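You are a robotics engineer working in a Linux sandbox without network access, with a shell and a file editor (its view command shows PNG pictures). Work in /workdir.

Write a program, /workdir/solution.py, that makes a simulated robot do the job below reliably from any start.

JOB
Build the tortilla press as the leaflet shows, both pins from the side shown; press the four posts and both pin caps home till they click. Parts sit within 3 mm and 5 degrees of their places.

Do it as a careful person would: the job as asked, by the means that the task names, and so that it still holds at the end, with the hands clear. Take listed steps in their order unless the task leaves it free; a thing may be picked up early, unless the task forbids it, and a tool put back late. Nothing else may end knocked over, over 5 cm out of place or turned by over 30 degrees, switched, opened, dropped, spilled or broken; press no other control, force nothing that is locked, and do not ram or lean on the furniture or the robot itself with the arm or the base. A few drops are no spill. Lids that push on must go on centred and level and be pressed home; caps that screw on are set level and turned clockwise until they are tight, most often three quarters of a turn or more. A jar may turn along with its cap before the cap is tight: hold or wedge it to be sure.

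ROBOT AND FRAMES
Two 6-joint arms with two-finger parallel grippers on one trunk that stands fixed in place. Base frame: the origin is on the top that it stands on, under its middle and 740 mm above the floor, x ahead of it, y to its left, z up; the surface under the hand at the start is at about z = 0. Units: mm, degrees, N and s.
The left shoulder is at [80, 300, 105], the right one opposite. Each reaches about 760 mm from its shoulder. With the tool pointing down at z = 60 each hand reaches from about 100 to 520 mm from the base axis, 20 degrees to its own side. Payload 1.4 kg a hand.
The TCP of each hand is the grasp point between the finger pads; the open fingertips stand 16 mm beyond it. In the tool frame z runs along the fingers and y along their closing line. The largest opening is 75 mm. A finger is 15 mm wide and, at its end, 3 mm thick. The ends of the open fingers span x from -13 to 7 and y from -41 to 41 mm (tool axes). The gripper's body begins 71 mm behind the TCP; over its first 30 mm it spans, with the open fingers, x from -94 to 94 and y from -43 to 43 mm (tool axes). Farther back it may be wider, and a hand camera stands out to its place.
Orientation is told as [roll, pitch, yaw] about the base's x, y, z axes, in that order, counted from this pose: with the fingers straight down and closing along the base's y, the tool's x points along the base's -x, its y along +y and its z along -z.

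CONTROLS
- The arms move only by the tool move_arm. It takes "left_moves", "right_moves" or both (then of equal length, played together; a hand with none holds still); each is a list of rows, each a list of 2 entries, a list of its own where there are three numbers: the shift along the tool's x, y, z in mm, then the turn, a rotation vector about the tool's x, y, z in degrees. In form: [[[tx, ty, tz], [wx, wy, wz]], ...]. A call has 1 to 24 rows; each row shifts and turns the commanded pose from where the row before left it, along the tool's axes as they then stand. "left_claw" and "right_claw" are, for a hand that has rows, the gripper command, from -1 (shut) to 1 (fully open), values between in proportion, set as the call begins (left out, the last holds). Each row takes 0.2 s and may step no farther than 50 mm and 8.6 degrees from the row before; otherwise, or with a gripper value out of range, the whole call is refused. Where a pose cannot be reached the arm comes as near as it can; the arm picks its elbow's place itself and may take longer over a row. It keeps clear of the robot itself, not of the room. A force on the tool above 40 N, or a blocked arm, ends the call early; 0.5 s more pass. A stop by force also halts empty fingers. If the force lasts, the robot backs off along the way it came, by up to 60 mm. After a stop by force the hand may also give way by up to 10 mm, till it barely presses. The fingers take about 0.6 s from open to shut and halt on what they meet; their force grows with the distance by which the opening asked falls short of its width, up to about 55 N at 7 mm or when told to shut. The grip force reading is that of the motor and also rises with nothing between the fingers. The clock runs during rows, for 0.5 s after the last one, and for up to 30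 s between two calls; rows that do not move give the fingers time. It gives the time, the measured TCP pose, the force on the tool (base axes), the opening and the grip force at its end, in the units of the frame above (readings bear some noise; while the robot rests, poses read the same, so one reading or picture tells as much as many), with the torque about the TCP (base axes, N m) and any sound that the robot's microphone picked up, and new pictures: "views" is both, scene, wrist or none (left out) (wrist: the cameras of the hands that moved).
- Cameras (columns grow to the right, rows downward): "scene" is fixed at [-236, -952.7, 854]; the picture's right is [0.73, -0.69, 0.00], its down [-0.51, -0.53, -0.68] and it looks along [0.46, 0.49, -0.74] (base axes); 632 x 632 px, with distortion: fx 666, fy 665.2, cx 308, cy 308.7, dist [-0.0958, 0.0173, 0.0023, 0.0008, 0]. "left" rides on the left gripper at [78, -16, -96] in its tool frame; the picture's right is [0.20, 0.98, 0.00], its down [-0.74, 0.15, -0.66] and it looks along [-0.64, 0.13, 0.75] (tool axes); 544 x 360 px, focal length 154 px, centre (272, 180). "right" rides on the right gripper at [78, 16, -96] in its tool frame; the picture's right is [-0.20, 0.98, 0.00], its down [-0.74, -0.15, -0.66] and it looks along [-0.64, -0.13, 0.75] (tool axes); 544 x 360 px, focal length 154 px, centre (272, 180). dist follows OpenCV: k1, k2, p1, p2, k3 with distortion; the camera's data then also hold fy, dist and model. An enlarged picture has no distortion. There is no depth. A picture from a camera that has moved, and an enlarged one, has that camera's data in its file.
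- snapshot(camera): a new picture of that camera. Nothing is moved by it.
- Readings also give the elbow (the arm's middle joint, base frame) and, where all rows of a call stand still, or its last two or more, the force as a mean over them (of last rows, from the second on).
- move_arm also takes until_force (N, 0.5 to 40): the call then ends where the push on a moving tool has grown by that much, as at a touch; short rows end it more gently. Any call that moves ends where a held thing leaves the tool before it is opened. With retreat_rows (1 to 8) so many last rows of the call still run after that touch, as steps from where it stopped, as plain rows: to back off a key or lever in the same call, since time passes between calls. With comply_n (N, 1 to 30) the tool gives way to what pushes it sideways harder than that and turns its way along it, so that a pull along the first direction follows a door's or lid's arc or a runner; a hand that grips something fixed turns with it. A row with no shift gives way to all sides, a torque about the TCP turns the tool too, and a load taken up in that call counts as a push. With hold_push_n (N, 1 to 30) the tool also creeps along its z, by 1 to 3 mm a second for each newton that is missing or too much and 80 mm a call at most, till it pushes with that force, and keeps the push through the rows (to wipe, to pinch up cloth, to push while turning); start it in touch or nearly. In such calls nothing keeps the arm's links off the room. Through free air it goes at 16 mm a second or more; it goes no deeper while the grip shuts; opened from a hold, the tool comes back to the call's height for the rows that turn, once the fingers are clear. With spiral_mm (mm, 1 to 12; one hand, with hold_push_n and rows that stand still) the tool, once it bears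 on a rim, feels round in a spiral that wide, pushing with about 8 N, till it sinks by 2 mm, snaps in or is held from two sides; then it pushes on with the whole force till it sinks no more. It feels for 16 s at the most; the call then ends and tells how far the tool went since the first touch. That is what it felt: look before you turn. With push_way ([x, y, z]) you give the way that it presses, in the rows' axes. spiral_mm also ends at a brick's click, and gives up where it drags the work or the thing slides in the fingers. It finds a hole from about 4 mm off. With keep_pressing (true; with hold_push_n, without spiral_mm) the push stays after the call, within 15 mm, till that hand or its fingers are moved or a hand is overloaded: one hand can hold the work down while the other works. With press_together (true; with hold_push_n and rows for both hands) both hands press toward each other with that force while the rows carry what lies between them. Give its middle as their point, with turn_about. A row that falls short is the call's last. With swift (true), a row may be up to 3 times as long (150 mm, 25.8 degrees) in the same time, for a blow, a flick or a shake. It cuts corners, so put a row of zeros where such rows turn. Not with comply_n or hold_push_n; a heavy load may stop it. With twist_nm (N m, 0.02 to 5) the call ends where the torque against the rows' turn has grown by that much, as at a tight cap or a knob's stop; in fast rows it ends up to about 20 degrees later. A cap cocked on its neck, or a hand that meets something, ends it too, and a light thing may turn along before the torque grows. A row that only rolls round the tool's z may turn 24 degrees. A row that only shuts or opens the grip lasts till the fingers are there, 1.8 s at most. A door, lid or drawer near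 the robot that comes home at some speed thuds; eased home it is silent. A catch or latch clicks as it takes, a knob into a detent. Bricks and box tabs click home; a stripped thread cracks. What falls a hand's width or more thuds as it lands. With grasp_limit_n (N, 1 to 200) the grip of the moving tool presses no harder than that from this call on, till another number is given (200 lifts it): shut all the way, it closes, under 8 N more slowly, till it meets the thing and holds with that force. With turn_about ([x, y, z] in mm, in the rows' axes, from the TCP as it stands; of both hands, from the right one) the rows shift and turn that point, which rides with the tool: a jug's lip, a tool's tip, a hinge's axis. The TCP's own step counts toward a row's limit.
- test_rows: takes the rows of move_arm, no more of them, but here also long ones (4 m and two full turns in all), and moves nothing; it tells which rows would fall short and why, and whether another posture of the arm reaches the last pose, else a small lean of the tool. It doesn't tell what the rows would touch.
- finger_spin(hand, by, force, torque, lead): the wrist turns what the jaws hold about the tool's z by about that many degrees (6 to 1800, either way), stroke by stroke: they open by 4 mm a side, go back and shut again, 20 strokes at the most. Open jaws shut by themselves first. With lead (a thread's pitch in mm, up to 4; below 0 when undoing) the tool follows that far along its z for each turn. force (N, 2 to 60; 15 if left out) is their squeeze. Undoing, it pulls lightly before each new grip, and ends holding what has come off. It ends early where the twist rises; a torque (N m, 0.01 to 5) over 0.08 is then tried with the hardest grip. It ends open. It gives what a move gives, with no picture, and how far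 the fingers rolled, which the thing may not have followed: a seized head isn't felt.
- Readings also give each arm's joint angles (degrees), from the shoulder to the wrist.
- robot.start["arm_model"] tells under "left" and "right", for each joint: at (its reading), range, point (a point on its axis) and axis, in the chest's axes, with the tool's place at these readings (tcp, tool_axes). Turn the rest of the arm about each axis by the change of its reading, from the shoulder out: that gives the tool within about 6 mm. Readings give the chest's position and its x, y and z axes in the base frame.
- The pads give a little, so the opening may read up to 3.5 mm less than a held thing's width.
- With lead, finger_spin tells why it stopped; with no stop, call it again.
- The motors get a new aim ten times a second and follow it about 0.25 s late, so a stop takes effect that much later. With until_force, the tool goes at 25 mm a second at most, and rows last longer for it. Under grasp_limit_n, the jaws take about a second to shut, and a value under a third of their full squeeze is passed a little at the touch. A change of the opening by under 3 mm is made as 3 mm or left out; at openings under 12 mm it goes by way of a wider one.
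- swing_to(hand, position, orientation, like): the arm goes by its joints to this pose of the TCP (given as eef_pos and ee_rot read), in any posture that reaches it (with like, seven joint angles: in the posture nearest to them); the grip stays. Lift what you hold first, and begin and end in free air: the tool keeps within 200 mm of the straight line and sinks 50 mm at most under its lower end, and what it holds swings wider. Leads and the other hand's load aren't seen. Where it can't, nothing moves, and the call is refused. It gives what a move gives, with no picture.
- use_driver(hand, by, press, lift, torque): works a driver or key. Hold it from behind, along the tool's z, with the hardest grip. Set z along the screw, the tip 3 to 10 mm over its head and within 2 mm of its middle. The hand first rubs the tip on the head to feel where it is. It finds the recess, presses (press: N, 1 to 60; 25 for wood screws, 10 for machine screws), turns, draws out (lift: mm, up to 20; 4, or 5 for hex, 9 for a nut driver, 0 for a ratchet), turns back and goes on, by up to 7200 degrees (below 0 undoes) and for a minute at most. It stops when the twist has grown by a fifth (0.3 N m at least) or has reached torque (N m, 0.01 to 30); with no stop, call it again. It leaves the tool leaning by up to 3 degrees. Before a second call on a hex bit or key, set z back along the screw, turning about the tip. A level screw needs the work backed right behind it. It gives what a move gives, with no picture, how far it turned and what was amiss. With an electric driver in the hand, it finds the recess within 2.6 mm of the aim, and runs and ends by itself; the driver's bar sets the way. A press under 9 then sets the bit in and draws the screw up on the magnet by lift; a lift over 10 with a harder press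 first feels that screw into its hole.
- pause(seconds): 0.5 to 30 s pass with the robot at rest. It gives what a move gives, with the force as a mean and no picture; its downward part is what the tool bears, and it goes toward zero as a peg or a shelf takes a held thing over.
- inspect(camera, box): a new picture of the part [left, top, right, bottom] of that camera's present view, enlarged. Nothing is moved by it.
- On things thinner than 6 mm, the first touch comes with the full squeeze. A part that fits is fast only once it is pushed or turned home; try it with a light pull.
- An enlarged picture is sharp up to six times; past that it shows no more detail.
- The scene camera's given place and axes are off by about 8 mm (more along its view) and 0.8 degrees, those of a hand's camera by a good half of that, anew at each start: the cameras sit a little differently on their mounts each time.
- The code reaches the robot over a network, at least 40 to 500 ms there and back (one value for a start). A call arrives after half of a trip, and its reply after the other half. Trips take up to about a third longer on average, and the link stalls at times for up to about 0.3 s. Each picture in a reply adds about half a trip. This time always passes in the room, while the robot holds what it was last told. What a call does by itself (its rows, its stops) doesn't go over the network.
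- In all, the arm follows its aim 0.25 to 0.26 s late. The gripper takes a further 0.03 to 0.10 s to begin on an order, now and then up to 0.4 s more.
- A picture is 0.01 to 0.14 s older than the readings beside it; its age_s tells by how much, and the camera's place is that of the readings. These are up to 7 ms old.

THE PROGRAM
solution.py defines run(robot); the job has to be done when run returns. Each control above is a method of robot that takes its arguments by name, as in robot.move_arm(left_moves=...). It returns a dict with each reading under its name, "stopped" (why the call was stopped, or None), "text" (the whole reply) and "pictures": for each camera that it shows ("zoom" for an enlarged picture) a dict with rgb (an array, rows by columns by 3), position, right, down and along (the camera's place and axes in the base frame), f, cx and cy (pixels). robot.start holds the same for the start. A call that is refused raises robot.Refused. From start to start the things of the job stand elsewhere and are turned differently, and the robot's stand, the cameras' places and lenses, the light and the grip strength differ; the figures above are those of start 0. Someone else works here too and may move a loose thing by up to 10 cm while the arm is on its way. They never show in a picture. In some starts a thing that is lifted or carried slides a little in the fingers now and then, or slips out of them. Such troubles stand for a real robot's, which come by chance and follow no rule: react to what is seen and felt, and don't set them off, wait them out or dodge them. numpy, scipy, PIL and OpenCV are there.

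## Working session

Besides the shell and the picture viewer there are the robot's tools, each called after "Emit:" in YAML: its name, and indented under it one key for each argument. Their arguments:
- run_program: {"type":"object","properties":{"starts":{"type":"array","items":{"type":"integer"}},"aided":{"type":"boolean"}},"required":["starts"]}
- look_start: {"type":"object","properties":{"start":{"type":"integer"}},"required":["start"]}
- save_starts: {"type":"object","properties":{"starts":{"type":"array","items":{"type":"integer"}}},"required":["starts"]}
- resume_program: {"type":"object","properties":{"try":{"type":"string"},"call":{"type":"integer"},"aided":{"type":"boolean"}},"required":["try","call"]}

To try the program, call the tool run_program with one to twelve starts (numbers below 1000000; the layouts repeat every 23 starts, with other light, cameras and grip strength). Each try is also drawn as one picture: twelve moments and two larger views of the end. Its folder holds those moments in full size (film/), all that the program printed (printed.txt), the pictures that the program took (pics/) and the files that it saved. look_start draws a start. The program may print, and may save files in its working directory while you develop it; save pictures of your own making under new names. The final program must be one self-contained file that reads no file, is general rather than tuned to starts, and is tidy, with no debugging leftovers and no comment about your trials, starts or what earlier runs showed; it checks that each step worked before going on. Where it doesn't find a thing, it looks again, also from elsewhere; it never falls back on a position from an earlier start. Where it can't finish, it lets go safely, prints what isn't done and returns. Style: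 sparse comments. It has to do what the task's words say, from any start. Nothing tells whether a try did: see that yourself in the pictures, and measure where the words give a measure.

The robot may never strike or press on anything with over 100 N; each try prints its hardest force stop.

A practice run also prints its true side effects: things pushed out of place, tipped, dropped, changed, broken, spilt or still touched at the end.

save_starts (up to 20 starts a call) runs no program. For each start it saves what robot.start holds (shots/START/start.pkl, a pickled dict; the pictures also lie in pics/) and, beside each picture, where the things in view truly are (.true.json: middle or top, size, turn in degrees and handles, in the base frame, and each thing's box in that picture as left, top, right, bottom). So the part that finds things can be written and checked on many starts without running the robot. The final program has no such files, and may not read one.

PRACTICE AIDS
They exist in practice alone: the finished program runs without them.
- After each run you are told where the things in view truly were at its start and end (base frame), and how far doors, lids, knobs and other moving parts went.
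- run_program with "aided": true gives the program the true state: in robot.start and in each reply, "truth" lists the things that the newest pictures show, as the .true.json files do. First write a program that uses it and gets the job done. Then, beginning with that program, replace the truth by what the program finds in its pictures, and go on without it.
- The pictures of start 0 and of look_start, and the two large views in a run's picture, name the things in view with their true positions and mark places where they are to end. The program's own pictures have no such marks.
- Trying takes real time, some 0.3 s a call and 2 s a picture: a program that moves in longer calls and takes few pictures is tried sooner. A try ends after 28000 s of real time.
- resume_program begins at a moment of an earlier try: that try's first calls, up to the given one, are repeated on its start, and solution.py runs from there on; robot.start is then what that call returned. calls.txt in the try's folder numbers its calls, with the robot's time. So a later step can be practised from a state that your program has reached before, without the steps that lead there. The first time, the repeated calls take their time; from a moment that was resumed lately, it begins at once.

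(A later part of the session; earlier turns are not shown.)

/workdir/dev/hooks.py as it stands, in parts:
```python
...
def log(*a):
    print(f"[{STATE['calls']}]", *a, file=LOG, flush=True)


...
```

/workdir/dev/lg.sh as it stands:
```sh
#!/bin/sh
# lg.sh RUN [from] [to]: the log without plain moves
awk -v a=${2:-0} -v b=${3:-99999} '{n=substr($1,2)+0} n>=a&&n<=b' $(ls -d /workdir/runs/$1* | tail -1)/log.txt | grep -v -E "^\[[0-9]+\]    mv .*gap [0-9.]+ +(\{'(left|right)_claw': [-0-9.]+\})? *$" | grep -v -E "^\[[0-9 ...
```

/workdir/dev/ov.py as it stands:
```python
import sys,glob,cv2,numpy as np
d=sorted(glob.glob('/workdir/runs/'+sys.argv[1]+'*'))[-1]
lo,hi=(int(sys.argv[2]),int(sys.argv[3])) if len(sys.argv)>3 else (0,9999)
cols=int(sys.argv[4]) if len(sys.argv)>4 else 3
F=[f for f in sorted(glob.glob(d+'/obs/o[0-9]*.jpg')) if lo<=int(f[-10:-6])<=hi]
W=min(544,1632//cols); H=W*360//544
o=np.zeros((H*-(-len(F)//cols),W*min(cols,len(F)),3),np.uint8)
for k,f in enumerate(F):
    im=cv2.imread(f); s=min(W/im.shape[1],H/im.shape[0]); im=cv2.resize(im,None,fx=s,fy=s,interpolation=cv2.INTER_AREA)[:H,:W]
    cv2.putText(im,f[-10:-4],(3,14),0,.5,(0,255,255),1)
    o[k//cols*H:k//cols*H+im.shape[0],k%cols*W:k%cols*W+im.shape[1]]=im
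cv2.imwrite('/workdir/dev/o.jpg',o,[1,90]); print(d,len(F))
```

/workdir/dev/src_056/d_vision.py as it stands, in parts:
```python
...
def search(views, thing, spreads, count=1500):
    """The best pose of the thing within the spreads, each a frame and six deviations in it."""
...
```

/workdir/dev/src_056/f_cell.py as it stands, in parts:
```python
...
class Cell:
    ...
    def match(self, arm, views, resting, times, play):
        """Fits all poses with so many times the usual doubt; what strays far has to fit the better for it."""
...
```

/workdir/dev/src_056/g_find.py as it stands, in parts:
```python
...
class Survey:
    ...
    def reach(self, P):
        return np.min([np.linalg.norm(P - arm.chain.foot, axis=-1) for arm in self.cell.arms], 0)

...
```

```bash
cd /workdir; sh dev/lg.sh 056_start196 378 423 210 | grep -v "obs "; python3 dev/ov.py 056_start196 378 406 4
```

```text
[378] cap [-0.5 16.5 -1.2] [-3.4 7.4 0.5] [-0.5 -0.4 -1.3] [ 343.63 -333.23]
[380] press 2 (([ 1.1, -0.2, 0.3, 0. , 0.2, -0.1]), ([ 3. , -4.4, 1.4])) (([-0.2, 1.1, 1.1, -0.7, -0.2, -0.2]), ([ 3.9, -3.4, 0.5]))
[381] press 6 (([-0.4, -0.1, 1.1, 0. , -0. , -0.1]), ([-3.5, 8.3, -0.1])) (([-0.2, 2.4, 0.6, -1. , -0.2, -0.2]), ([-0.2, -3.1, -1. ]))
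[382] press 10 (([-2.6, -0.3, 1. , 0. , -0.3, -0.1]), ([ 1.5, 7.2, -1. ])) (([ 0.2, 3.4, 1.1, -1.4, -0.2, -0.2]), ([ 3.4, -7.9, 0.3]))
[383] press 14 (([-3.8, -0.2, 2.1, -0.5, -0.7, -0.1]), ([4.1, 3.4, 0.4])) (([ 1.1, 4.3, 0.8, -1.7, 0.1, -0.2]), ([-1.9, -8.1, -1.6]))
[384] press 18 (([-4.9, -0. , 2. , -0.3, -0.8, -0. ]), ([-1.7, 17. , -1.8])) (([ 1.5, 5.6, 1.4, -1.9, 0.2, -0.1]), ([ -1.2, -12.4, -0.8]))
[385] press 22 (([-7.2, -0.3, 1.8, -0. , -1.2, -0.1]), ([6.3, 8.3, 2. ])) (([ 1.6, 6.9, 1.1, -2.2, 0.3, -0.1]), ([ -3.6, -17. , -1.5]))
[386] press 26 (([-8.2, -0.4, 2.3, 0. , -1.6, 0. ]), ([ 3.5, 12.9, -0.5])) (([ 2. , 7.7, 1.7, -2.3, 0.3, -0.1]), ([ -3. , -19. , -1.6]))
[387] press 30 (([-9.9, -0.9, 2.4, 0.1, -1.8, 0.1]), ([-0.3, 22.4, 0.6])) (([ 2. , 9. , 1.9, -2.6, 0.2, -0.3]), ([ 5.1, -23.1, 0. ]))
[388] press 34 (([-11.2, -1.1, 2.4, 0.1, -2. , 0.1]), ([ 1.6, 25.9, -0.5])) (([ 2.1, 9.7, 2. , -2.8, 0.2, -0.4]), ([ 3.8, -25.7, 0.3]))
[389] mv l 4 t 528.7 [432.8, -280.7, 71.0] F [1.9, -2.0, -0.4] gap 16.8 stopped in row 4 (right hand): the arm was blocked (hand on something outside); the commanded pose is now the measured one ['stops so far:
[389] mv r 4 t 528.7 [439.3, -383.5, 57.5] F [-0.9, 0.1, 0.6] gap 0.0 stopped in row 4 (right hand): the arm was blocked (hand on something outside); the commanded pose is now the measured one ['stops so far: 1
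[389] press 38 (([-1.3, -0.3, -0. , -0.6, 1.1, 0.1]), ([ 1.9, -2. , -0.4])) (([-1.5, -1.7, 2.5, 0.6, -0.1, -2. ]), ([-0.9, 0.1, 0.6]))
[390] mv l 2 t 529.8 [434.5, -281.0, 69.8] F [3.0, -3.6, 0.2] gap 16.8 ['stops so far: 1']
[390] mv r 2 t 529.8 [437.0, -380.7, 58.9] F [2.0, -1.1, -1.3] gap 0.0 ['stops so far: 1']
[391] mv l 6 t 531.7 [431.6, -268.1, 70.7] F [6.3, -8.7, -1.7] gap 16.8 ['stops so far: 1']
[392] mv l 8 t 533.9 [430.0, -266.8, 69.6] F [-5.3, 9.2, 0.0] gap 16.8 ['stops so far: 1']
[394] cap [ 1.8 0.6 -0.2] [-5.3 9.2 0. ] [ 0.3 -0.8 -0.9] [ 340.48 -326.07]
[395] mv l 10 t 537.9 [425.8, -253.3, 69.6] F [-5.3, 9.1, 0.4] gap 16.8 ['stops so far: 1']
[397] cap [ 2. 1.9 -0.1] [-5.3 9.1 0.4] [ 0.2 -0.7 -1.2] [ 339.39 -316.95]
[398] mv l 10 t 542.2 [420.3, -239.7, 68.7] F [-4.2, 7.5, 0.1] gap 16.8 ['stops so far: 1']
[400] cap [ 1.7 1.2 -0.5] [-4.2 7.5 0.1] [ 1. -0.4 0.4] [ 336.56 -309.84]
[401] mv l 10 t 546.5 [415.5, -226.8, 68.3] F [-3.7, 8.4, 1.5] gap 16.8 ['stops so far: 1']
[403] cap [ 1.6 1. -0.4] [-3.7 8.4 1.5] [ 0.3 -0.3 -0.2] [ 334.96 -302.65]
[404] mv l 10 t 550.5 [411.0, -216.2, 73.9] F [-3.1, 4.5, 0.4] gap 16.8 ['stops so far: 1']
[406] cap [-0.7 11.2 6.7] [-3.1 4.5 0.4] [ 0. 0.4 -0.3] [ 334.91 -302.33]
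[407] mv l 9 t 554.0 [409.3, -213.6, 68.7] F [0.6, 0.4, 0.8] gap 16.8 ['stops so far: 1']
[409] cap [-0.8 14.9 -0. ] [0.6 0.4 0.8] [ 0.9 0. -0.1] [ 334.96 -302.04]
[410] mv l 6 t 556.9 [412.0, -221.0, 67.4] F [-1.7, 3.6, 0.6] gap 16.8 ['stops so far: 1']
[411] mv l 12 t 560.2 [412.8, -225.8, 68.0] F [-1.5, 2.3, 3.6] gap 16.8 ['stops so far: 1']
[411] mv r 12 t 560.2 [430.6, -323.9, 62.7] F [3.6, -4.8, 0.8] gap 0.0 ['stops so far: 1']
[411] press 2 (([ 2.2, -0.7, -1.4, 0.1, 1. , -0. ]), ([-1.5, 2.3, 3.6])) (([ 1.9, 9. , -2.8, -2.5, 0.4, 1.5]), ([ 3.6, -4.8, 0.8]))
[412] mv l 4 t 561.6 [412.8, -226.3, 68.5] F [-3.5, 5.7, 4.4] gap 16.8 ['stops so far: 1']
[412] mv r 4 t 561.6 [430.3, -322.8, 62.7] F [3.7, -7.1, 0.9] gap 0.0 ['stops so far: 1']
[412] press 6 (([ 1.6, -0.4, -1.3, 0. , 0.9, -0.1]), ([-3.5, 5.7, 4.4])) (([ 2. , 10.1, -2.7, -2.8, 0.4, 1.2]), ([ 3.7, -7.1, 0.9]))
[413] mv l 4 t 563.1 [412.6, -227.1, 68.6] F [-3.7, 7.9, 3.8] gap 16.8 ['stops so far: 1']
[413] mv r 4 t 563.1 [428.5, -321.9, 62.6] F [-0.3, -9.5, -2.3] gap 0.0 ['stops so far: 1']
[413] press 10 (([ 1. , -0.5, -0.9, -0.1, 0.6, -0.2]), ([-3.7, 7.9, 3.8])) (([ 3.4, 11.4, -3. , -3. , 0.5, 1.2]), ([-0.3, -9.5, -2.3]))
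[414] mv l 4 t 564.6 [412.1, -228.0, 69.7] F [-5.1, 12.3, 1.9] gap 16.8 ['stops so far: 1']
[414] mv r 4 t 564.6 [427.9, -321.0, 62.3] F [-2.6, -11.9, -2.1] gap 0.0 ['stops so far: 1']
[414] press 14 (([-0.5, -0.2, -1.1, -0. , 0.4, -0. ]), ([-5.1, 12.3, 1.9])) (([ 3.9, 12.4, -2.7, -3.2, 0.8, 1. ]), ([ -2.6, -11.9, -2.1]))
[415] mv l 4 t 566.0 [411.6, -228.8, 70.1] F [-8.6, 21.2, 1.2] gap 16.8 ['stops so far: 1']
[415] mv r 4 t 566.0 [427.3, -319.8, 62.4] F [-0.5, -14.2, -2.9] gap 0.0 ['stops so far: 1']
[415] press 18 (([-1.5, -0.4, -1. , -0. , 0.4, -0.1]), ([-8.6, 21.2, 1.2])) (([ 4.2, 13.7, -2.7, -3.5, 0.7, 0.8]), ([ -0.5, -14.2, -2.9]))
[416] mv l 4 t 567.5 [411.4, -229.7, 70.5] F [-6.2, 22.6, 2.2] gap 16.8 ['stops so far: 1']
[416] mv r 4 t 567.5 [427.2, -318.8, 62.6] F [3.4, -20.4, -1.7] gap 0.0 ['stops so far: 1']
[416] press 22 (([-2.4, -0.3, -0.7, -0.1, 0.1, -0.1]), ([-6.2, 22.6, 2.2])) (([ 4. , 14.7, -2.7, -3.8, 0.8, 0.6]), ([ 3.4, -20.4, -1.7]))
[417] mv l 4 t 569.0 [410.7, -230.5, 71.5] F [-4.6, 20.1, 1.9] gap 16.8 ['stops so far: 1']
[417] mv r 4 t 569.0 [426.8, -318.3, 62.3] F [1.7, -19.7, -3.0] gap 0.0 ['stops so far: 1']
[417] press 26 (([-3.7, -0.1, -1. , -0.2, -0.1, -0.2]), ([-4.6, 20.1, 1.9])) (([ 4.4, 15.2, -2.4, -4. , 0.8, 0.3]), ([ 1.7, -19.7, -3. ]))
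[418] mv l 4 t 570.4 [410.6, -231.5, 72.4] F [-6.7, 25.1, 0.6] gap 16.8 ['heard: snap', 'stops so far: 1']
[418] mv r 4 t 570.4 [426.4, -316.7, 62.8] F [1.0, -23.1, -3.5] gap 0.0 ['heard: snap', 'stops so far: 1']
[418] press 30 (([-5. , 0.3, -0.8, -0.2, -0.4, -0.2]), ([-6.7, 25.1, 0.6])) (([ 4.3, 16.9, -2.6, -4.4, 1. , 0.4]), ([ 1. , -23.1, -3.5]))
[419] mv l 18 t 574.7 [414.1, -224.9, 67.6] F [-1.4, 3.1, 2.6] gap 16.8 ['stops so far: 1']
[419] mv r 18 t 574.7 [431.1, -323.9, 63.5] F [-3.3, 0.6, -0.4] gap 0.0 ['stops so far: 1']
[420] mv r 5 t 576.4 [436.2, -343.7, 62.9] F [-3.4, 2.5, -1.0] gap 0.0 ['stops so far: 1']
[420] span 20.254508218200655
[421] mv l 2 t 577.6 [413.1, -225.5, 67.7] F [0.5, -0.6, 2.0] gap 24.6 {'left_claw': -0.33} ['stops so far: 1']
[422] mv l 5 t 579.3 [385.3, -230.6, 91.5] F [4.3, -7.8, -1.3] gap 24.6 ['stops so far: 1']
[423] mv r 5 t 581.0 [434.3, -342.2, 98.8] F [-0.8, 1.5, -2.2] gap 0.0 ['stops so far: 1']
[423] checkpoint review
/workdir/runs/056_start196 10
```

View /workdir/dev/o.jpg

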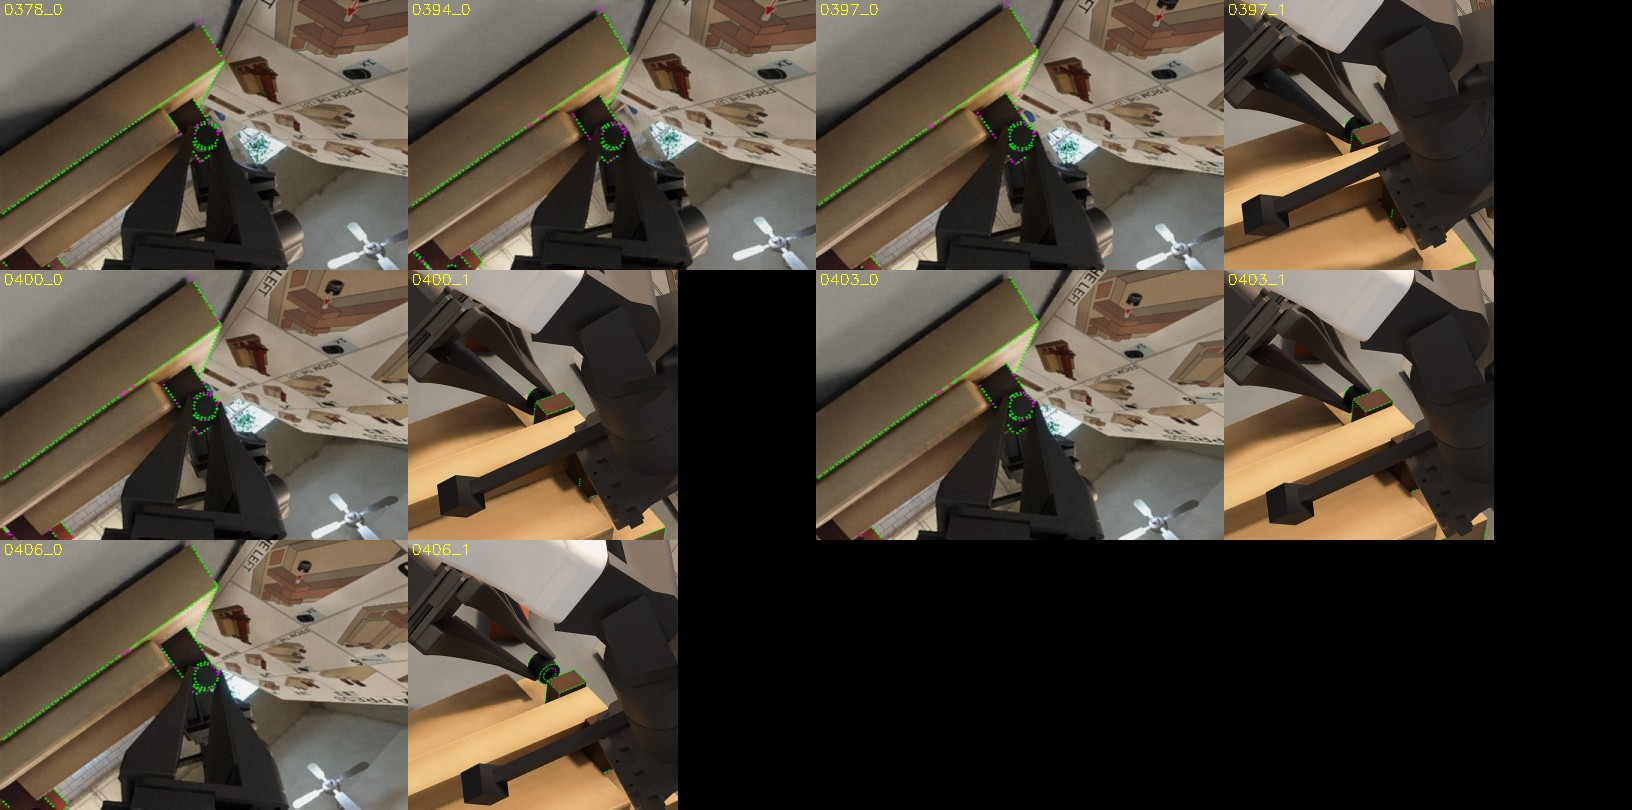

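```bash
cd /workdir; cat > dev/q10.py <<'EOF'
import re,glob,numpy as np,collections
C=collections.Counter(); P=collections.Counter(); odd=[]
for f in sorted(glob.glob('runs/0[3-9]*_start*/log.txt')):
    if int(f[5:8])<39: continue
    L=open(f).read().splitlines(); seqs=[]
    for i,l in enumerate(L):
        m=re.match(r'\[(\d+)\]   press (\d+) ',l)
        if m:
            two=l.count('array([')>=4
            prev=' '.join(L[i-2:i] if two else L[i-1:i])
            if m[2]=='2': seqs.append([])
            seqs[-1].append((int(m[1]),int(m[2]),two,'heard' in prev,re.search(r'stopped in row[^;]*|out of reach[^;\']*',prev),l))
    for s in seqs:
        c,F,two,heard,stop,l=s[-1]
        (C if two else P)[F if heard else -F]+=1
        if not heard or stop: odd.append((f[5:18],c,F,'cap' if two else 'post',heard,stop and stop[0][:110]))
print('cap',sorted(C.items())); print('post',sorted(P.items()))
for o in odd: print(o)
EOF
python3 dev/q10.py; grep -h "blocked" runs/0[3-9]*/log.txt | grep -o "stopped in row[^;]*" | sort | uniq -c; grep -h "^\[389\]" runs/056_start196/log.txt | head -1 | cut -c1-900
```

```text
cap [(-38, 1), (14, 5), (18, 22), (22, 20), (26, 22), (30, 18), (34, 11), (38, 3)]
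post [(2, 1), (6, 10), (10, 33), (14, 55), (18, 65), (22, 41), (26, 13), (30, 5)]
('045_start160/', 697, 30, 'cap', True, 'stopped in row 5 (right hand): the arm was blocked (hand on something outside)')
('056_start196/', 389, 38, 'cap', False, 'stopped in row 4 (right hand): the arm was blocked (hand on something outside)')
      4 stopped in row 1 (right hand): the arm was blocked (hand on something outside)
      5 stopped in row 12 (left hand): the arm was blocked (hand on the other arm)
     17 stopped in row 2 (left hand): the arm was blocked (arm near the other arm)
     17 stopped in row 3 (left hand): the arm was blocked (arm near the other arm)
      8 stopped in row 4 (right hand): the arm was blocked (hand on something outside)
      4 stopped in row 5 (left hand): the arm was blocked
      5 stopped in row 5 (left hand): the arm was blocked (hand on the other arm)
      5 stopped in row 5 (right hand): the arm was blocked
     13 stopped in row 5 (right hand): the arm was blocked (hand on something outside)
      5 stopped in row 7 (left hand): the arm was blocked (arm near the other arm)
[389]    mv l 4 t 528.7 [432.8, -280.7, 71.0] F [1.9, -2.0, -0.4] gap 16.8  stopped in row 4 (right hand): the arm was blocked (hand on something outside); the commanded pose is now the measured one ['stops so far: 1', 'stopped in row 4 (right hand): the arm was blocked (hand on something outside); the commanded pose is now the measured one']
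```

```bash
cd /workdir; sed -n 1,422p src/g_find.py
```

```text
POSTS = {"short post": (24, 60, HINGE_X), "tall post": (32, 84, FULCRUM_X)}
Bar = namedtuple("Bar", "seat x z hold hover clear pitch")
BARS = {"lid": Bar(shift(0, 0, DECK), HINGE_X, 57, (4.5, 32, (-10, 0, 10)), (18, 0, 70), 26, 0),
        "lever": Bar(shift(0, 0, DECK + 42), FULCRUM_X, 81, (15, 14, (-12, 0, 12)), (0, 0, 52), 9, 4)}
SMALL = (*POSTS, "pin", "cap")
PARTS = ("base", "lid", "lever", *SMALL)
HALF_TURN = pose(rot(180 * Z))
UPRIGHT = (np.eye(3),)
ON_ANY_FACE = (rot(90 * X), rot(90 * Y), np.eye(3), rot(180 * X))

# A spot is a dark place that tells a part's ends apart: its point, two lighter points beside it, and its normal.
Kind = namedtuple("Kind", "shape count colour fill enough rests flip spots contrast",
                  defaults=(0.75, 0.8, UPRIGHT, None, (), 0.2))


def holes(x, y, z):
    return [np.array([(x, side * y, z), (x + 7.2, side * y, z), (x - 7.2, side * y, z), side * Y]) for side in (-1, 1)]


def post_kind(name, colour):
    width, height, _ = POSTS[name]
    return Kind(post_shape(width, height), 2, colour, rests=ON_ANY_FACE, flip=about(height / 2 * Z, 180 * Y),
                spots=holes(0, 8, height - 15))


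KINDS = {
    "base": Kind(base_shape(), 1, "wood", flip=HALF_TURN),
    "lid": Kind(lid_shape(), 1, "wood", flip=HALF_TURN),
    "rack": Kind(rack_shape(), 1, "wood"),
    "board": Kind(board_shape(), 1, "wood", flip=HALF_TURN, contrast=0.65,
                  spots=[np.array([(x, y, z), (-27, 10, 8), (24, 5, 8), Z]) for x, y, z in CAP_PLACES]),
    "crate": Kind(crate_shape(), 1, "wood"),
    "leaflet": Kind(leaflet_shape(), 1, "paper", 0.5),
    "lever": Kind(lever_shape(), 1, "red", enough=0.74, rests=(np.eye(3), rot(90 * X), rot(-90 * X)),
                  flip=about(10.5 * X, 180 * Z),
                  spots=[np.array([(125, 0, 27), (80, 0, 24), (65, 0, 24), Z]), *holes(FULCRUM_X, 15, 12),
                         *(np.array([(125, 0, 39), (85, 0, 39), (70, 0, 39), side * Y]) for side in (-1, 1))]),
    "tall post": post_kind("tall post", "red"),
    "jar": Kind(jar_shape(), 2, "red", 0.3, 0.5),
    "short post": post_kind("short post", "brown"),
    "pin": Kind(pin_shape(), 2, "brass", 0.5, 0.66, (rot(-PIN_SLOPE * X),)),
    "cap": Kind(cap_shape(), 2, "black", rests=(np.eye(3), rot(90 * X), rot(-90 * X)), flip=HALF_TURN,
                spots=holes(0, 9, 0)[:1]),
}
Sighting = namedtuple("Sighting", "score seen oriented flat thing")


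def core_of(name):
    """Points that show a thing's own colour from every side."""
    if name == "jar":
        return 18 * Z + 18 * spokes(Z, 10)
    if name == "leaflet":
        return np.array([(-99 + 155 * s, y, 265 * s) for s in (0.05, 0.33, 0.62, 0.9) for y in (-190, -95, 0, 95, 190)])
    solid = KINDS[name].shape.solids[0]
    return np.vstack([solid.centre, solid.centre + 0.62 * (solid.corners[::len(solid.corners) // 8] - solid.centre)])


def floors(things, P):
    """The height of the top that a small part would lie on at each point."""
    out = np.zeros(len(P))
    for thing in things:
        if KINDS[thing.name].colour == "wood":
            solid = thing.shape.solids[0]
            top = apply(thing.T, solid.corners)[:, 2].max()
            within = solid.distance(apply(inv(thing.T), P * (1, 1, 0) + (top - 4) * Z)) < 0
            out[within] = np.maximum(out[within], round(top, 1))
    return out


class Finder:
    """Finds things in one view by their colour and their edges."""

    def __init__(self, cell, view):
        self.cell, self.view, self.depth_doubt = cell, view, 4.0
        self.tones = np.log(cv2.GaussianBlur(view.rgb.astype(np.float32), (0, 0), 1.0) + 12)
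        r, g, b = np.moveaxis(self.tones, 2, 0)
        hues = np.dstack([r - g, g - b, g])
        uv = view.project(table_grid(10))
        table = self.at(hues, uv[view.inside(uv) & ~self.at(self.cover(0), uv)])
        table = table[(np.abs(table[:, :2] - 0.04) < 0.14).all(1) & (table[:, 2] > 4)]
        red, yellow, light = np.moveaxis(hues - (np.median(table, 0) if len(table) > 30 else (0.04, 0.05, 5)), 2, 0)
        grey = (np.abs(red) < 0.15) & (np.abs(yellow) < 0.12)
        self.colours = {
            "wood": (yellow > 0.11) & (yellow < 0.7) & (red < 0.75 * yellow + 0.1),
            "red": (red > 0.25) & (red > 0.9 * yellow),
            "brown": (red > 0.11) & (red < 0.55) & (red > yellow) & (light < 0),
            "brass": (yellow > 0.42) & (red < 0.65 * yellow),
            "black": grey & (light < -0.5),
            "grey": grey,
            "paper": (red < 0.2) & (yellow < 0.25) & (light > -0.45),
        }

    def at(self, image, uv):
        uv = np.clip(np.rint(uv), 0, self.view.size - 1).astype(int)
        return image[uv[..., 1], uv[..., 0]]

    def cover(self, level, colour=None):
        """The pixels that are taken by the robot and by known things that rise above a level or have that colour."""
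        view, mask = self.view, np.zeros(self.view.size[::-1], np.uint8)
        for thing, _ in view.screens:
            alike = thing.name in KINDS and KINDS[thing.name].colour == colour
            for solid in thing.shape.solids:
                P = apply(thing.T, solid.corners)
                C = apply(inv(view.T), P)
                if (alike or P[:, 2].max() > level + 3) and (C[:, 2] > 15).sum() > 2:
                    hull = cv2.convexHull(np.int32(view.pixels(C[C[:, 2] > 15]).clip(-9000, 9000)))
                    cv2.fillConvexPoly(mask, hull, 1)
        return mask > 0

    def guesses(self, name, shape, fell=None):
        """The likeliest poses among all places, turns and ways to rest; near where it fell a part may lean."""
        kind, view, core = KINDS[name], self.view, core_of(name)
        rests, keep = kind.rests, 7
        size = np.ptp(shape.corners(), axis=0).max()
        step, found = np.clip(size / 24, 2.5, 10), []
        yaws = {"jar": [0], "leaflet": range(-27, 28, 3)}.get(name, np.arange(0, 360, np.clip(900 / size, 4, 15)))
        grid = table_grid(step)
        grid = grid[view.inside(view.project(grid), -view.f * size / 600) & (apply(inv(view.T), grid)[:, 2] > 60)]
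        grid[:, 2] = floors(self.cell.things, grid) if name in SMALL else 0
        if fell is not None:
            leaning = [rot(angle * axis) @ R for R in rests[:2] for axis in (X, Y) for angle in (-38, -18, 18, 38)]
            rests, keep = [*rests, *leaning], 4
            grid = grid[np.linalg.norm(grid[:, :2] - fell[:2], axis=1) < 190] * (1, 1, 0) + 12 * Z
        for level in np.unique(grid[:, 2]):
            # 1: the right colour, 0: hidden, -1: another colour
            cover, own = self.cover(level if fell is None else DECK + PLATE, kind.colour), self.colours[kind.colour]
            cover[[0, -1]] = cover[:, [0, -1]] = True
            fitting = np.where(cover, 0, np.where(own, 1, -1)).astype(np.int8)
            ground = cover | ~own & (self.colours["grey"] | self.colours["wood"] & (level > 0))
            for R in rests:
                rest = pose(R, -(R @ core.mean(0)) * (1, 1, 0) - (shape.corners() @ R[2]).min() * Z)
                halo = spokes(Z, 12) * (np.ptp(apply(rest, shape.corners()), axis=0) * 0.7 + 14)
                P = grid[grid[:, 2] == level]
                if size < 100:
                    P = P[self.at(fitting, view.project(P + apply(rest, core.mean(0)))) > 0]
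                for yaw in yaws:
                    T = flat(0, 0, yaw) @ rest
                    votes = self.at(fitting, view.project(P[:, None] + apply(T, core)))
                    places = P[((votes > 0).mean(1) > 0.29) & ((votes < 0).mean(1) <= 1 - kind.fill)]
                    if size < 100:
                        around = view.project(places[:, None] + apply(flat(0, 0, yaw), halo))
                        places = places[self.at(ground, around).mean(1) > 0.6]
                    found += self.rate(shape, T, places, step)
        out, k = [], np.ptp(shape.corners(), axis=0).argmax()

        def alike(T, U):
            cos = T[:3, k] @ U[:3, k]
            parallel = abs(cos) if name in SMALL else min(cos, T[:3, 2] @ U[:3, 2])
            return np.linalg.norm(apply(T - U, core.mean(0))) < size / 3 and parallel > 0.9

        for _, T in sorted(found, key=lambda f: -f[0]):
            if len(out) < keep and not any(alike(T, U) for U in out):
                out.append(T)
        return out

    def rate(self, shape, T, places, step):
        view, out = self.view, []
        tiles = np.floor(places[:, :2] / (0.3 * view.T[2, 3] + 60)) @ (1, 100)
        for tile in np.unique(tiles):
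            poses = np.tile(T, ((tiles == tile).sum(), 1, 1))
            poses[:, :3, 3] += places[tiles == tile]
            middle = poses[len(poses) // 2]
            edges = shape.outline(apply(inv(middle), view.T[:3, 3]))
            scale = view.f / np.linalg.norm(middle[:3, 3] - view.T[:3, 3])
            score = view.agreement([a[::1 + len(a) // 70] for a in edges], poses, max(2.0, 0.6 * step * scale))
            out += [(score[k], poses[k]) for k in np.argsort(-score)[:4]]
        return out

    def judge(self, thing):
        """How well the picture bears a thing out, what share of it can be seen, and how dark its spots are."""
        view, kind = self.view, KINDS[thing.name]
        samples = view.samples(thing, 3.0)
        whole = len(view.samples(thing, 3.0, True)[0])
        if len(samples[0]) < 12:
            return 0.0, 0.0, 0.0
        share = edge_rows(view, thing, samples, 0.9)[2] @ samples[2] / samples[2].sum()
        core = apply(thing.T, core_of(thing.name))
        fill = self.at(self.colours[kind.colour], view.project(core))[view.shows(core, thing)]
        if thing.name == "pin":
            shaft = apply(thing.T, np.outer(range(15, 80, 5), Y))
            wooden = self.at(self.colours["wood"], view.project(shaft))[view.shows(shaft, thing)]
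            share *= 1 - 0.5 * wooden.sum() / max(len(wooden), 1)
        darks = []
        for spot in kind.spots:
            P, normal = apply(thing.T, spot[:3]), thing.T[:3, :3] @ spot[3]
            if view.shows(P, thing).all() and normal @ unit(view.T[:3, 3] - P[0]) > 0.3:
                tones = self.at(self.tones[..., 0], view.project(P))
                darks.append(np.clip((tones[1:].min() - tones[0] - kind.contrast) / 0.2, -1, 1))
        dark = np.mean(darks or [0])
        score = share * min(1, 0.3 + fill.sum() / max(len(fill), 1) / kind.fill) + 0.1 * dark
        return score, len(samples[0]) / whole, dark

    def refine(self, thing, slack, lean=0.0):
        size, ray = np.ptp(thing.corners(), axis=0).max(), unit(thing.middle() - self.view.T[:3, 3])
        tilt = lean + 0.06 * self.depth_doubt + 0.3
        root = np.diag([slack, slack, 0.3 + lean * size / 200, tilt, tilt, min(8, 120 * slack / size)])
        root[:3, 2] += self.depth_doubt * ray
        spread = (shift(*thing.middle()), root)
        tie = Tie(None, thing, *spread)
        thing.T = search([self.view], thing, [spread], 1800 if lean else 480)
        fit([(self.view, thing)], [thing], [tie], 3 + size / 100)
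        return self.judge(thing)

    def denies(self, thing):
        """Whether the place of a known thing is in plain sight and the thing is not there."""
        T = thing.T
        score, seen, _ = self.refine(thing, 3)
        thing.T = T
        return seen > 0.7 and score < KINDS[thing.name].enough - 0.3

    def sight(self, name, shape, T, lean=0.0, before=None):
        """Refines a guess, also end for end unless the pose before tells; with lean it need not lie flat."""
        kind = KINDS[name]
        thing = Part(name, shape, T @ kind.flip if before is not None and T[:3, 0] @ before[:3, 0] < 0 else T)
        slack = np.clip(np.ptp(shape.corners(), axis=0).max() / 30, 2, 7) * (1 + lean / 10)
        first = (*self.refine(thing, slack, lean), thing)
        if kind.flip is None or before is not None or first[0] < 0.4:
            return Sighting(*first[:2], True, not lean, thing)
        twin = Part(name, shape, thing.T @ kind.flip)
        worse, (score, seen, dark, thing) = sorted([first, (*self.refine(twin, 1.5), twin)], key=lambda r: r[0])
        told = not kind.spots or dark > -0.1 and dark - worse[2] > 0.7 and (dark > 0 or name == "cap")
        return Sighting(score, seen, told and score - worse[0] > 0.06, not lean, thing)

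    def land(self, thing):
        """Fits a thing that may lean, and moves it along the line of sight till it rests on what is known."""
        for lean in (9, 0):
            ray = unit(thing.middle() - self.view.T[:3, 3])
            thing.T = shift(*-50 * ray) @ thing.T
            thing.T = shift(*self.cell.drop(thing, ray) * ray) @ thing.T
            if lean:
                self.refine(thing, 4, lean)
        return thing.T

    def sightings(self, part, shape):
        name, enough = part.name, KINDS[part.name].enough
        holders = self.cell.named("base" if name in BARS else "board")
        places = [shift(*p) for p in {"pin": PIN_PLACES, "cap": CAP_PLACES}.get(name, ())]
        before = part.T if name in ("base", "board") else None
        guesses = self.guesses(name, shape) if holders or not places else []
        out = [self.sight(name, shape, T, 0, before) for T in guesses]
        if name in PARTS[1:]:
            fallen = [] if part.T is None else [shift(0, 0, -depth) @ part.T for depth in {0, self.cell.drop(part)}]
            doubtful = [s.thing.T for s in sorted(out, key=lambda s: -s.score)
                        if s.score > 0.4 and s.seen > 0.6 and (fallen or s.score < enough)][:2]
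            if fallen and name in (*POSTS, "pin"):
                doubtful = [self.land(Part(name, shape, T))
                            for T in doubtful + self.guesses(name, shape, part.middle())]
            for T in doubtful + fallen:
                s = self.sight(name, shape, T, 9)
                if -7 < s.thing.corners()[:, 2].min() < 75:
                    out.append(s._replace(score=s.score - 0.04))
        if before is not None:
            s = self.sight(name, shape, before, 0, before)
            out.append(s._replace(score=s.score + (0.25 if name == "base" else 0.05)))
        for holder in holders:
            for place in [BARS[name].seat] if name in BARS and part.T is not None else places:
                thing = Part(name, shape, holder.T @ place, holder)
                score, seen, _ = self.refine(thing, 2.5 if name in BARS else 0.8)
                out.append(Sighting(score + (0.1 if name in BARS else 0.27), seen, True, False, thing))
        return sorted(out, key=lambda s: -s.score)


class Survey:
    """Looks for missing things, first with the scene camera, then with the hands' cameras where it has not seen."""
    STEP = 20

    def __init__(self, cell):
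        self.cell, self.grid = cell, table_grid(self.STEP)
        self.missing = [Part(name, kind.shape) for name, kind in KINDS.items() for _ in range(kind.count)]
        self.unseen, self.hints, self.spent = np.ones(len(self.grid)), [], {}
        self.riders, self.trained, self.aligned, self.mislaid = [], [], False, set()

    def forget(self, thing):
        if thing in self.cell.things:
            self.cell.things.remove(thing)
            (self.riders if thing.built else self.missing).append(thing)
            self.mislaid.add(thing.name)
            for other in [t for t in self.cell.things if t.parent is thing]:
                self.forget(other)

    def whole(self, part):
        """A missing part's shape with all that is built onto it."""
        shape = part.shape
        for rider in self.riders:
            shape = shape.joined(rider.shape, inv(part.T) @ rider.T) if rider.parent is part else shape
        return shape

    def clashes(self, thing):
        """Whether it would take up room that something else has."""
        solid = thing.shape.solids[0]
        inner = apply(thing.T, np.vstack([solid.centre, solid.centre + 0.6 * (solid.corners - solid.centre)]))
        inner[:, 2] += max(0, -thing.corners()[:, 2].min())
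        return self.cell.gaps(inner, np.zeros(len(inner))).min() < -1.5

    def reach(self, P):
        return np.min([np.linalg.norm(P - arm.chain.foot, axis=-1) for arm in self.cell.arms], 0)

    def take(self, finder, part, found, lies_flat):
        cell, view = self.cell, finder.view
        self.missing.remove(part)
        if part.T is None:
            part.T = found.T
        cell.things += [t for t in self.riders if t.parent is part]
        self.riders = [t for t in self.riders if t.parent is not part]
        cell.carry(part, found.T)
        level = floors(cell.things, part.middle()[None])[0] if part.name in SMALL else 0
        below = [t for t in cell.things if level and floors([t], part.middle()[None])[0] == level]
        part.parent, part.floor = found.parent or next(iter(below), None), level if lies_flat else None
        loose = [1.5, 1.5, 0.3, 0.3, 0.3, 0.8] if found.parent else [5, 5, 4, 4, 4, 4]
        part.doubt = np.array([5, 5, 0.3, 0.5, 0.5, 2.5] if lies_flat else loose)
        part.level()
        cell.things.append(part)
        view.screens.append((part, 0.7))
        if part.name == "base":
            cell.keep_in_sight(apply(part.T, [(x, y, 50) for x in range(-130, 131, 20) for y in range(-100, 101, 25)]))
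        if view.carrier is cell.scene and not self.aligned and KINDS[part.name].colour == "wood":
            self.align(view)
            finder.depth_doubt = max(4.0, finder.depth_doubt / 2)

    def align(self, view):
        """Corrects the scene camera's height and tilt, so that what it has found lies flat on the table."""
        things, scene = self.cell.things, self.cell.scene
        ties = [Tie(None, t, shift(*t.middle()), (30, 30, 0.1, 0.03, 0.03, 5)) for t in things]
        ties.append(Tie(None, Thing(T=camera_pose(self.cell.picture("scene"))), scene.T, (7, 7, 12, 0.7, 0.7, 0.7)))
        ties[-1].b = scene
        for width in (14.0, 3.0):
            fit([(view, t) for t in things], things + [scene], ties, width)

    def plain(self, s, view):
        """Whether enough of a thing was seen; a small one that leans has to be seen whole and from near by."""
        if s.thing.name in SMALL and not s.flat and not s.thing.parent:
            return s.seen > 0.8 and s.score > KINDS[s.thing.name].enough + 0.05 and view.carrier is not self.cell.scene
        return s.seen > (0.65 if s.thing.name == "leaflet" else 0.5)

    def examine(self, view, names=KINDS, doubting=False):
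        finder, cell = Finder(self.cell, view), self.cell
        if view.carrier is cell.scene and not self.aligned:
            finder.depth_doubt = 20.0
        for thing in [t for t in cell.things if doubting and not t.built and t.name != "base"]:
            if thing in cell.things and finder.denies(thing):
                log('  gone', thing.name, thing.middle().round())
                self.forget(thing)
        view.screens = cell.screens(next((arm for arm in cell.arms if arm.hand is view.carrier), None))
        # The wooden things are much alike, so the best sightings among them are taken first.
        for name, extra in [(n, 0.1) for n in names if KINDS[n].colour == "wood"] + [(n, 0) for n in names]:
            wanted = [t for t in self.missing if t.name == name]
            for s in finder.sightings(wanted[-1], self.whole(wanted[-1])) if wanted else ():
                if wanted and s.seen > 0.15 and s.score > KINDS[name].enough - 0.15 and not self.clashes(s.thing):
                    log('  sight', name, '%.2f %.2f %d' % s[:3], s.thing.middle().round())
                    if s.score > KINDS[name].enough + extra and s.oriented and self.plain(s, view):
                        self.take(finder, wanted.pop(), s.thing, s.flat)
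                    elif self.reach(s.thing.middle()) < 680:
                        self.hints.append((s.score * min(1, 0.5 + s.seen) + 0.3 * (name == "leaflet"), s.thing))
        self.aligned = self.aligned or bool(cell.things)
        P = self.grid + np.outer(floors(cell.things, self.grid) + 10, Z)
        sharp = view.f / np.linalg.norm(P - view.T[:3, 3], axis=1) > 0.7
        self.unseen[sharp & view.shows(P)] *= 0.1

    def look_from(self, arm, target):
        cell = self.cell
        plain = cell.view(arm, cell.picture(arm.side))
        shown = {t: len(plain.samples(t)[0]) for t in cell.things if KINDS[t.name].colour == "wood" and not t.built}
        anchors = sorted([t for t in shown if shown[t] > 25], key=shown.get, reverse=True)
        for anchor in anchors[:1] + [t for t in anchors[1:] if np.linalg.norm(t.middle() - target) < 200]:
            try:
                cell.observe(arm, [anchor], anchor.corners())
            except Lost:
                self.forget(anchor)
        self.examine(cell.mosaic(arm, target + 185 * spokes(Z, 12), 1.4))
        if not cell.named("leaflet"):
            self.examine(cell.view(arm, cell.robot.snapshot(camera=arm.side)["pictures"][arm.side]), ["leaflet"])

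    def next_target(self, needed, thorough):
        """Where to look next, from how far and in which directions; None if there is no need to."""
        cell, names = self.cell, [t.name for t in self.missing]
        urgent = [t for t in self.missing if t.name in needed]
        if not urgent and not (thorough and self.missing):
            return None
        self.hints = [(w, t) for w, t in self.hints if t.name in names and (t in urgent or not self.clashes(t))]
        self.hints.sort(key=lambda h: h[0])
        while self.hints and self.hints[-1][0] > 0.6:
            thing = self.hints[-1][1]
            self.hints = [(w, t) for w, t in self.hints if np.linalg.norm(t.middle() - thing.middle()) > 60]
            visits = self.spent[tuple(thing.middle() // 70)] = self.spent.get(tuple(thing.middle() // 70), 0) + 1
            if visits <= 2 and thing.name == "leaflet":
                return thing.middle(), 420, [unit(thing.T[:3, 0] - 0.8 * Z)]
            if visits <= 2 + 2 * (thing.name in needed):
                side = rot(50 * (visits // 3) * Z) @ thing.T[:3, 1] * (1, 1, 0) * (-1) ** visits
                return thing.middle(), 230 if thing.name == "cap" else 330, [unit(side * (thing.name in SMALL) - Z)]
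        clues = [t for t in urgent if t.T is not None] or [t for t in cell.things if t.name in PARTS]
        near = np.linalg.norm(self.grid[:, None] - ([t.middle() for t in clues] or [300 * X]), axis=2).min(1)
        reachable = (self.reach(self.grid) < 620) & (self.grid[:, 0] > 0)
        interest = self.unseen * (np.exp(-(near / 170) ** 2) + 0.15 * bool(urgent)) * reachable
        rows = len(np.unique(self.grid[:, 1]))
        interest = cv2.GaussianBlur(interest.reshape(rows, -1), (0, 0), 70 / self.STEP).ravel()
        return (self.grid[interest.argmax()], 340, [-Z]) if urgent or interest.max() > 0.25 else None

    def run(self, needed=(), thorough=False):
        """Looks for what is needed and for what has been mislaid; if thorough, for all that may stand in the way."""
        cell, grid = self.cell, table_grid(60)
        self.unseen, self.spent, self.hints = np.ones(len(self.grid)), {}, []
        self.examine(cell.mosaic(None, np.vstack([grid, grid + 270 * Z]), 1.5), doubting=True)
        needed = {*needed, *self.mislaid}
        self.hints += [(0.62, t) for t in self.missing if t.name in needed and t.T is not None]
        for _ in range(14):
            fresh = [arm for arm in cell.arms if arm not in self.trained and cell.named("base")][:1]
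            if fresh:
                choice = cell.named("base")[0].middle(), 330, [-Z]
            else:
                choice = self.next_target(needed | self.mislaid, thorough)
            if choice is None:
                break
            self.trained += fresh
            arm = cell.overlook(*choice, fresh)
            log('survey', [t.name for t in self.missing], choice[0].round(), arm and arm.side)
            if arm:
                self.look_from(arm, choice[0])
                cell.park(arm)
            self.unseen[np.linalg.norm(self.grid - choice[0], axis=1) < 90] *= 0.3
        self.mislaid.clear()
```

```bash
cd /workdir; python3 dev/ov.py 056_start199 19 50 3; sh dev/lg.sh 056_start199 0 50 200 | grep -v " mv "; for f in runs/05[06]_start*/log.txt runs/045*/log.txt runs/039*/log.txt; do echo -n "$(echo $f | cut -c6-17) "; awk '/checkpoint fit_post/{exit} /examined/{print}' $f | grep -o -E "'(jar|crate|leaflet|rack|board)'" | sort | uniq -c | tr -d "\n'" | tr -s ' '; echo; done | grep -v "1 board 1 crate 2 jar 1 leaflet 1 rack"
```

```text
/workdir/runs/056_start199 10
[3] fingers left True [ 1.88 -4.68 6.13 0.09 -0.28 -0.54]
[8] fingers right True [ -0.78 -0.84 -10.21 -0.18 0.05 0.08]
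[19] sight base 0.97 1.00 1 [ 337. -140. 12.]
[19] sight lid 0.96 0.57 1 [237. 97. 26.]
[19] sight rack 0.96 1.00 1 [ 257. -302. 9.]
[19] sight board 1.02 0.78 1 [ 255. -452. 10.]
[19] sight leaflet 0.97 1.00 1 [ 583. -170. 134.]
[19] sight tall post 1.03 0.84 1 [ 348. -304. 8.]
[19] sight tall post 0.96 0.97 1 [ 439. -282. 8.]
[19] sight jar 0.37 0.83 1 [203. 462. 40.]
[19] sight short post 1.06 1.00 1 [144. -78. 8.]
[19] sight short post 0.99 1.00 1 [ 443. -427. 8.]
[19] sight pin 1.09 0.95 1 [ 202. -463. 22.]
[19] sight pin 1.08 0.93 1 [ 257. -457. 22.]
[19] sight cap 1.08 1.00 1 [ 312. -470. 18.]
[19] sight cap 1.07 1.00 1 [ 304. -411. 18.]
[19] examined (1804, 1805) 313s [('base', 342, -138), ('lid', 241, 92), ('rack', 257, -302), ('board', 255, -452), ('leaflet', 583, -170), ('tall post', 348, -304), ('tall post', 439, -282), ('short p
[22] survey ['crate', 'lever', 'jar', 'jar'] [ 342. -138. 13.] left
[23] obs l ['0.97 0.98 0.98 base'] base: [ 1.2 -7.6 16.8 -3.2 -0.9 1.8]
[25] examined (517, 544) 6s []
[30] survey ['crate', 'lever', 'jar', 'jar'] [ 341. -136. 13.] right
[31] obs r ['0.97 0.97 0.97 base'] base: [ 1.1 4.4 -1. 0.2 0.8 -3. ]
[32] obs r ['0.95 0.95 0.95 rack'] rack: [ 2.5 -0.1 -0.4 0. 0. 1.3]
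[34] examined (470, 544) 6s []
[39] survey ['crate', 'lever', 'jar', 'jar'] [280. 160. 0.] right
[40] obs r ['0.96 0.96 0.96 lid'] lid: [ 0.7 2.3 3.9 -0.1 -0.7 0.9]
[42] sight lever 1.04 0.87 1 [426. 141. 25.]
[42] sight jar 0.84 0.50 1 [318. 289. 41.]
[42] examined (552, 544) 8s [('lever', 426, 141)]
[47] survey ['crate', 'jar', 'jar'] [318. 289. 41.] left
[48] obs l ['0.84 0.84 0.84 lid'] lid: [ 3.8 0.2 -0.6 0.4 -0. 0.4]
[50] examined (451, 544) 7s []
050_start178  1 board 2 jar 1 leaflet 1 rack
050_start180  1 board 1 jar 1 leaflet 1 rack
050_start182  1 board 1 crate 1 jar 1 leaflet 1 rack
050_start184  1 board 1 crate 1 jar 1 leaflet 1 rack
050_start186  1 board 2 jar 1 leaflet 1 rack
056_start190  1 board 1 crate 1 jar 1 leaflet 1 rack
056_start191  1 board 1 crate 1 jar 1 leaflet 1 rack
056_start196  1 board 1 crate 1 jar 1 leaflet 1 rack
056_start199  1 board 1 leaflet 1 rack
056_start200  1 board 1 jar 1 leaflet 1 rack
056_start201  1 board 2 jar 1 rack
045_start160  1 board 1 jar 1 leaflet 1 rack
045_start162  1 board 1 jar 1 leaflet 1 rack
045_start163  1 board 1 jar 1 leaflet 1 rack
045_start165  1 board 1 crate 1 jar 1 leaflet 1 rack
045_start169  1 board 1 crate 1 jar 1 leaflet 1 rack
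039_start115  1 board 1 leaflet 1 rack
039_start116  1 board 2 jar 1 leaflet 1 rack
039_start124  1 board 2 jar 1 leaflet 1 rack
039_start127  1 board 1 crate 1 jar 1 leaflet 1 rack
039_start130  1 board 2 jar 1 leaflet 1 rack
039_start132  1 board 2 jar 1 leaflet 1 rack
039_start136  1 board 1 crate 1 jar 1 leaflet 1 rack
```

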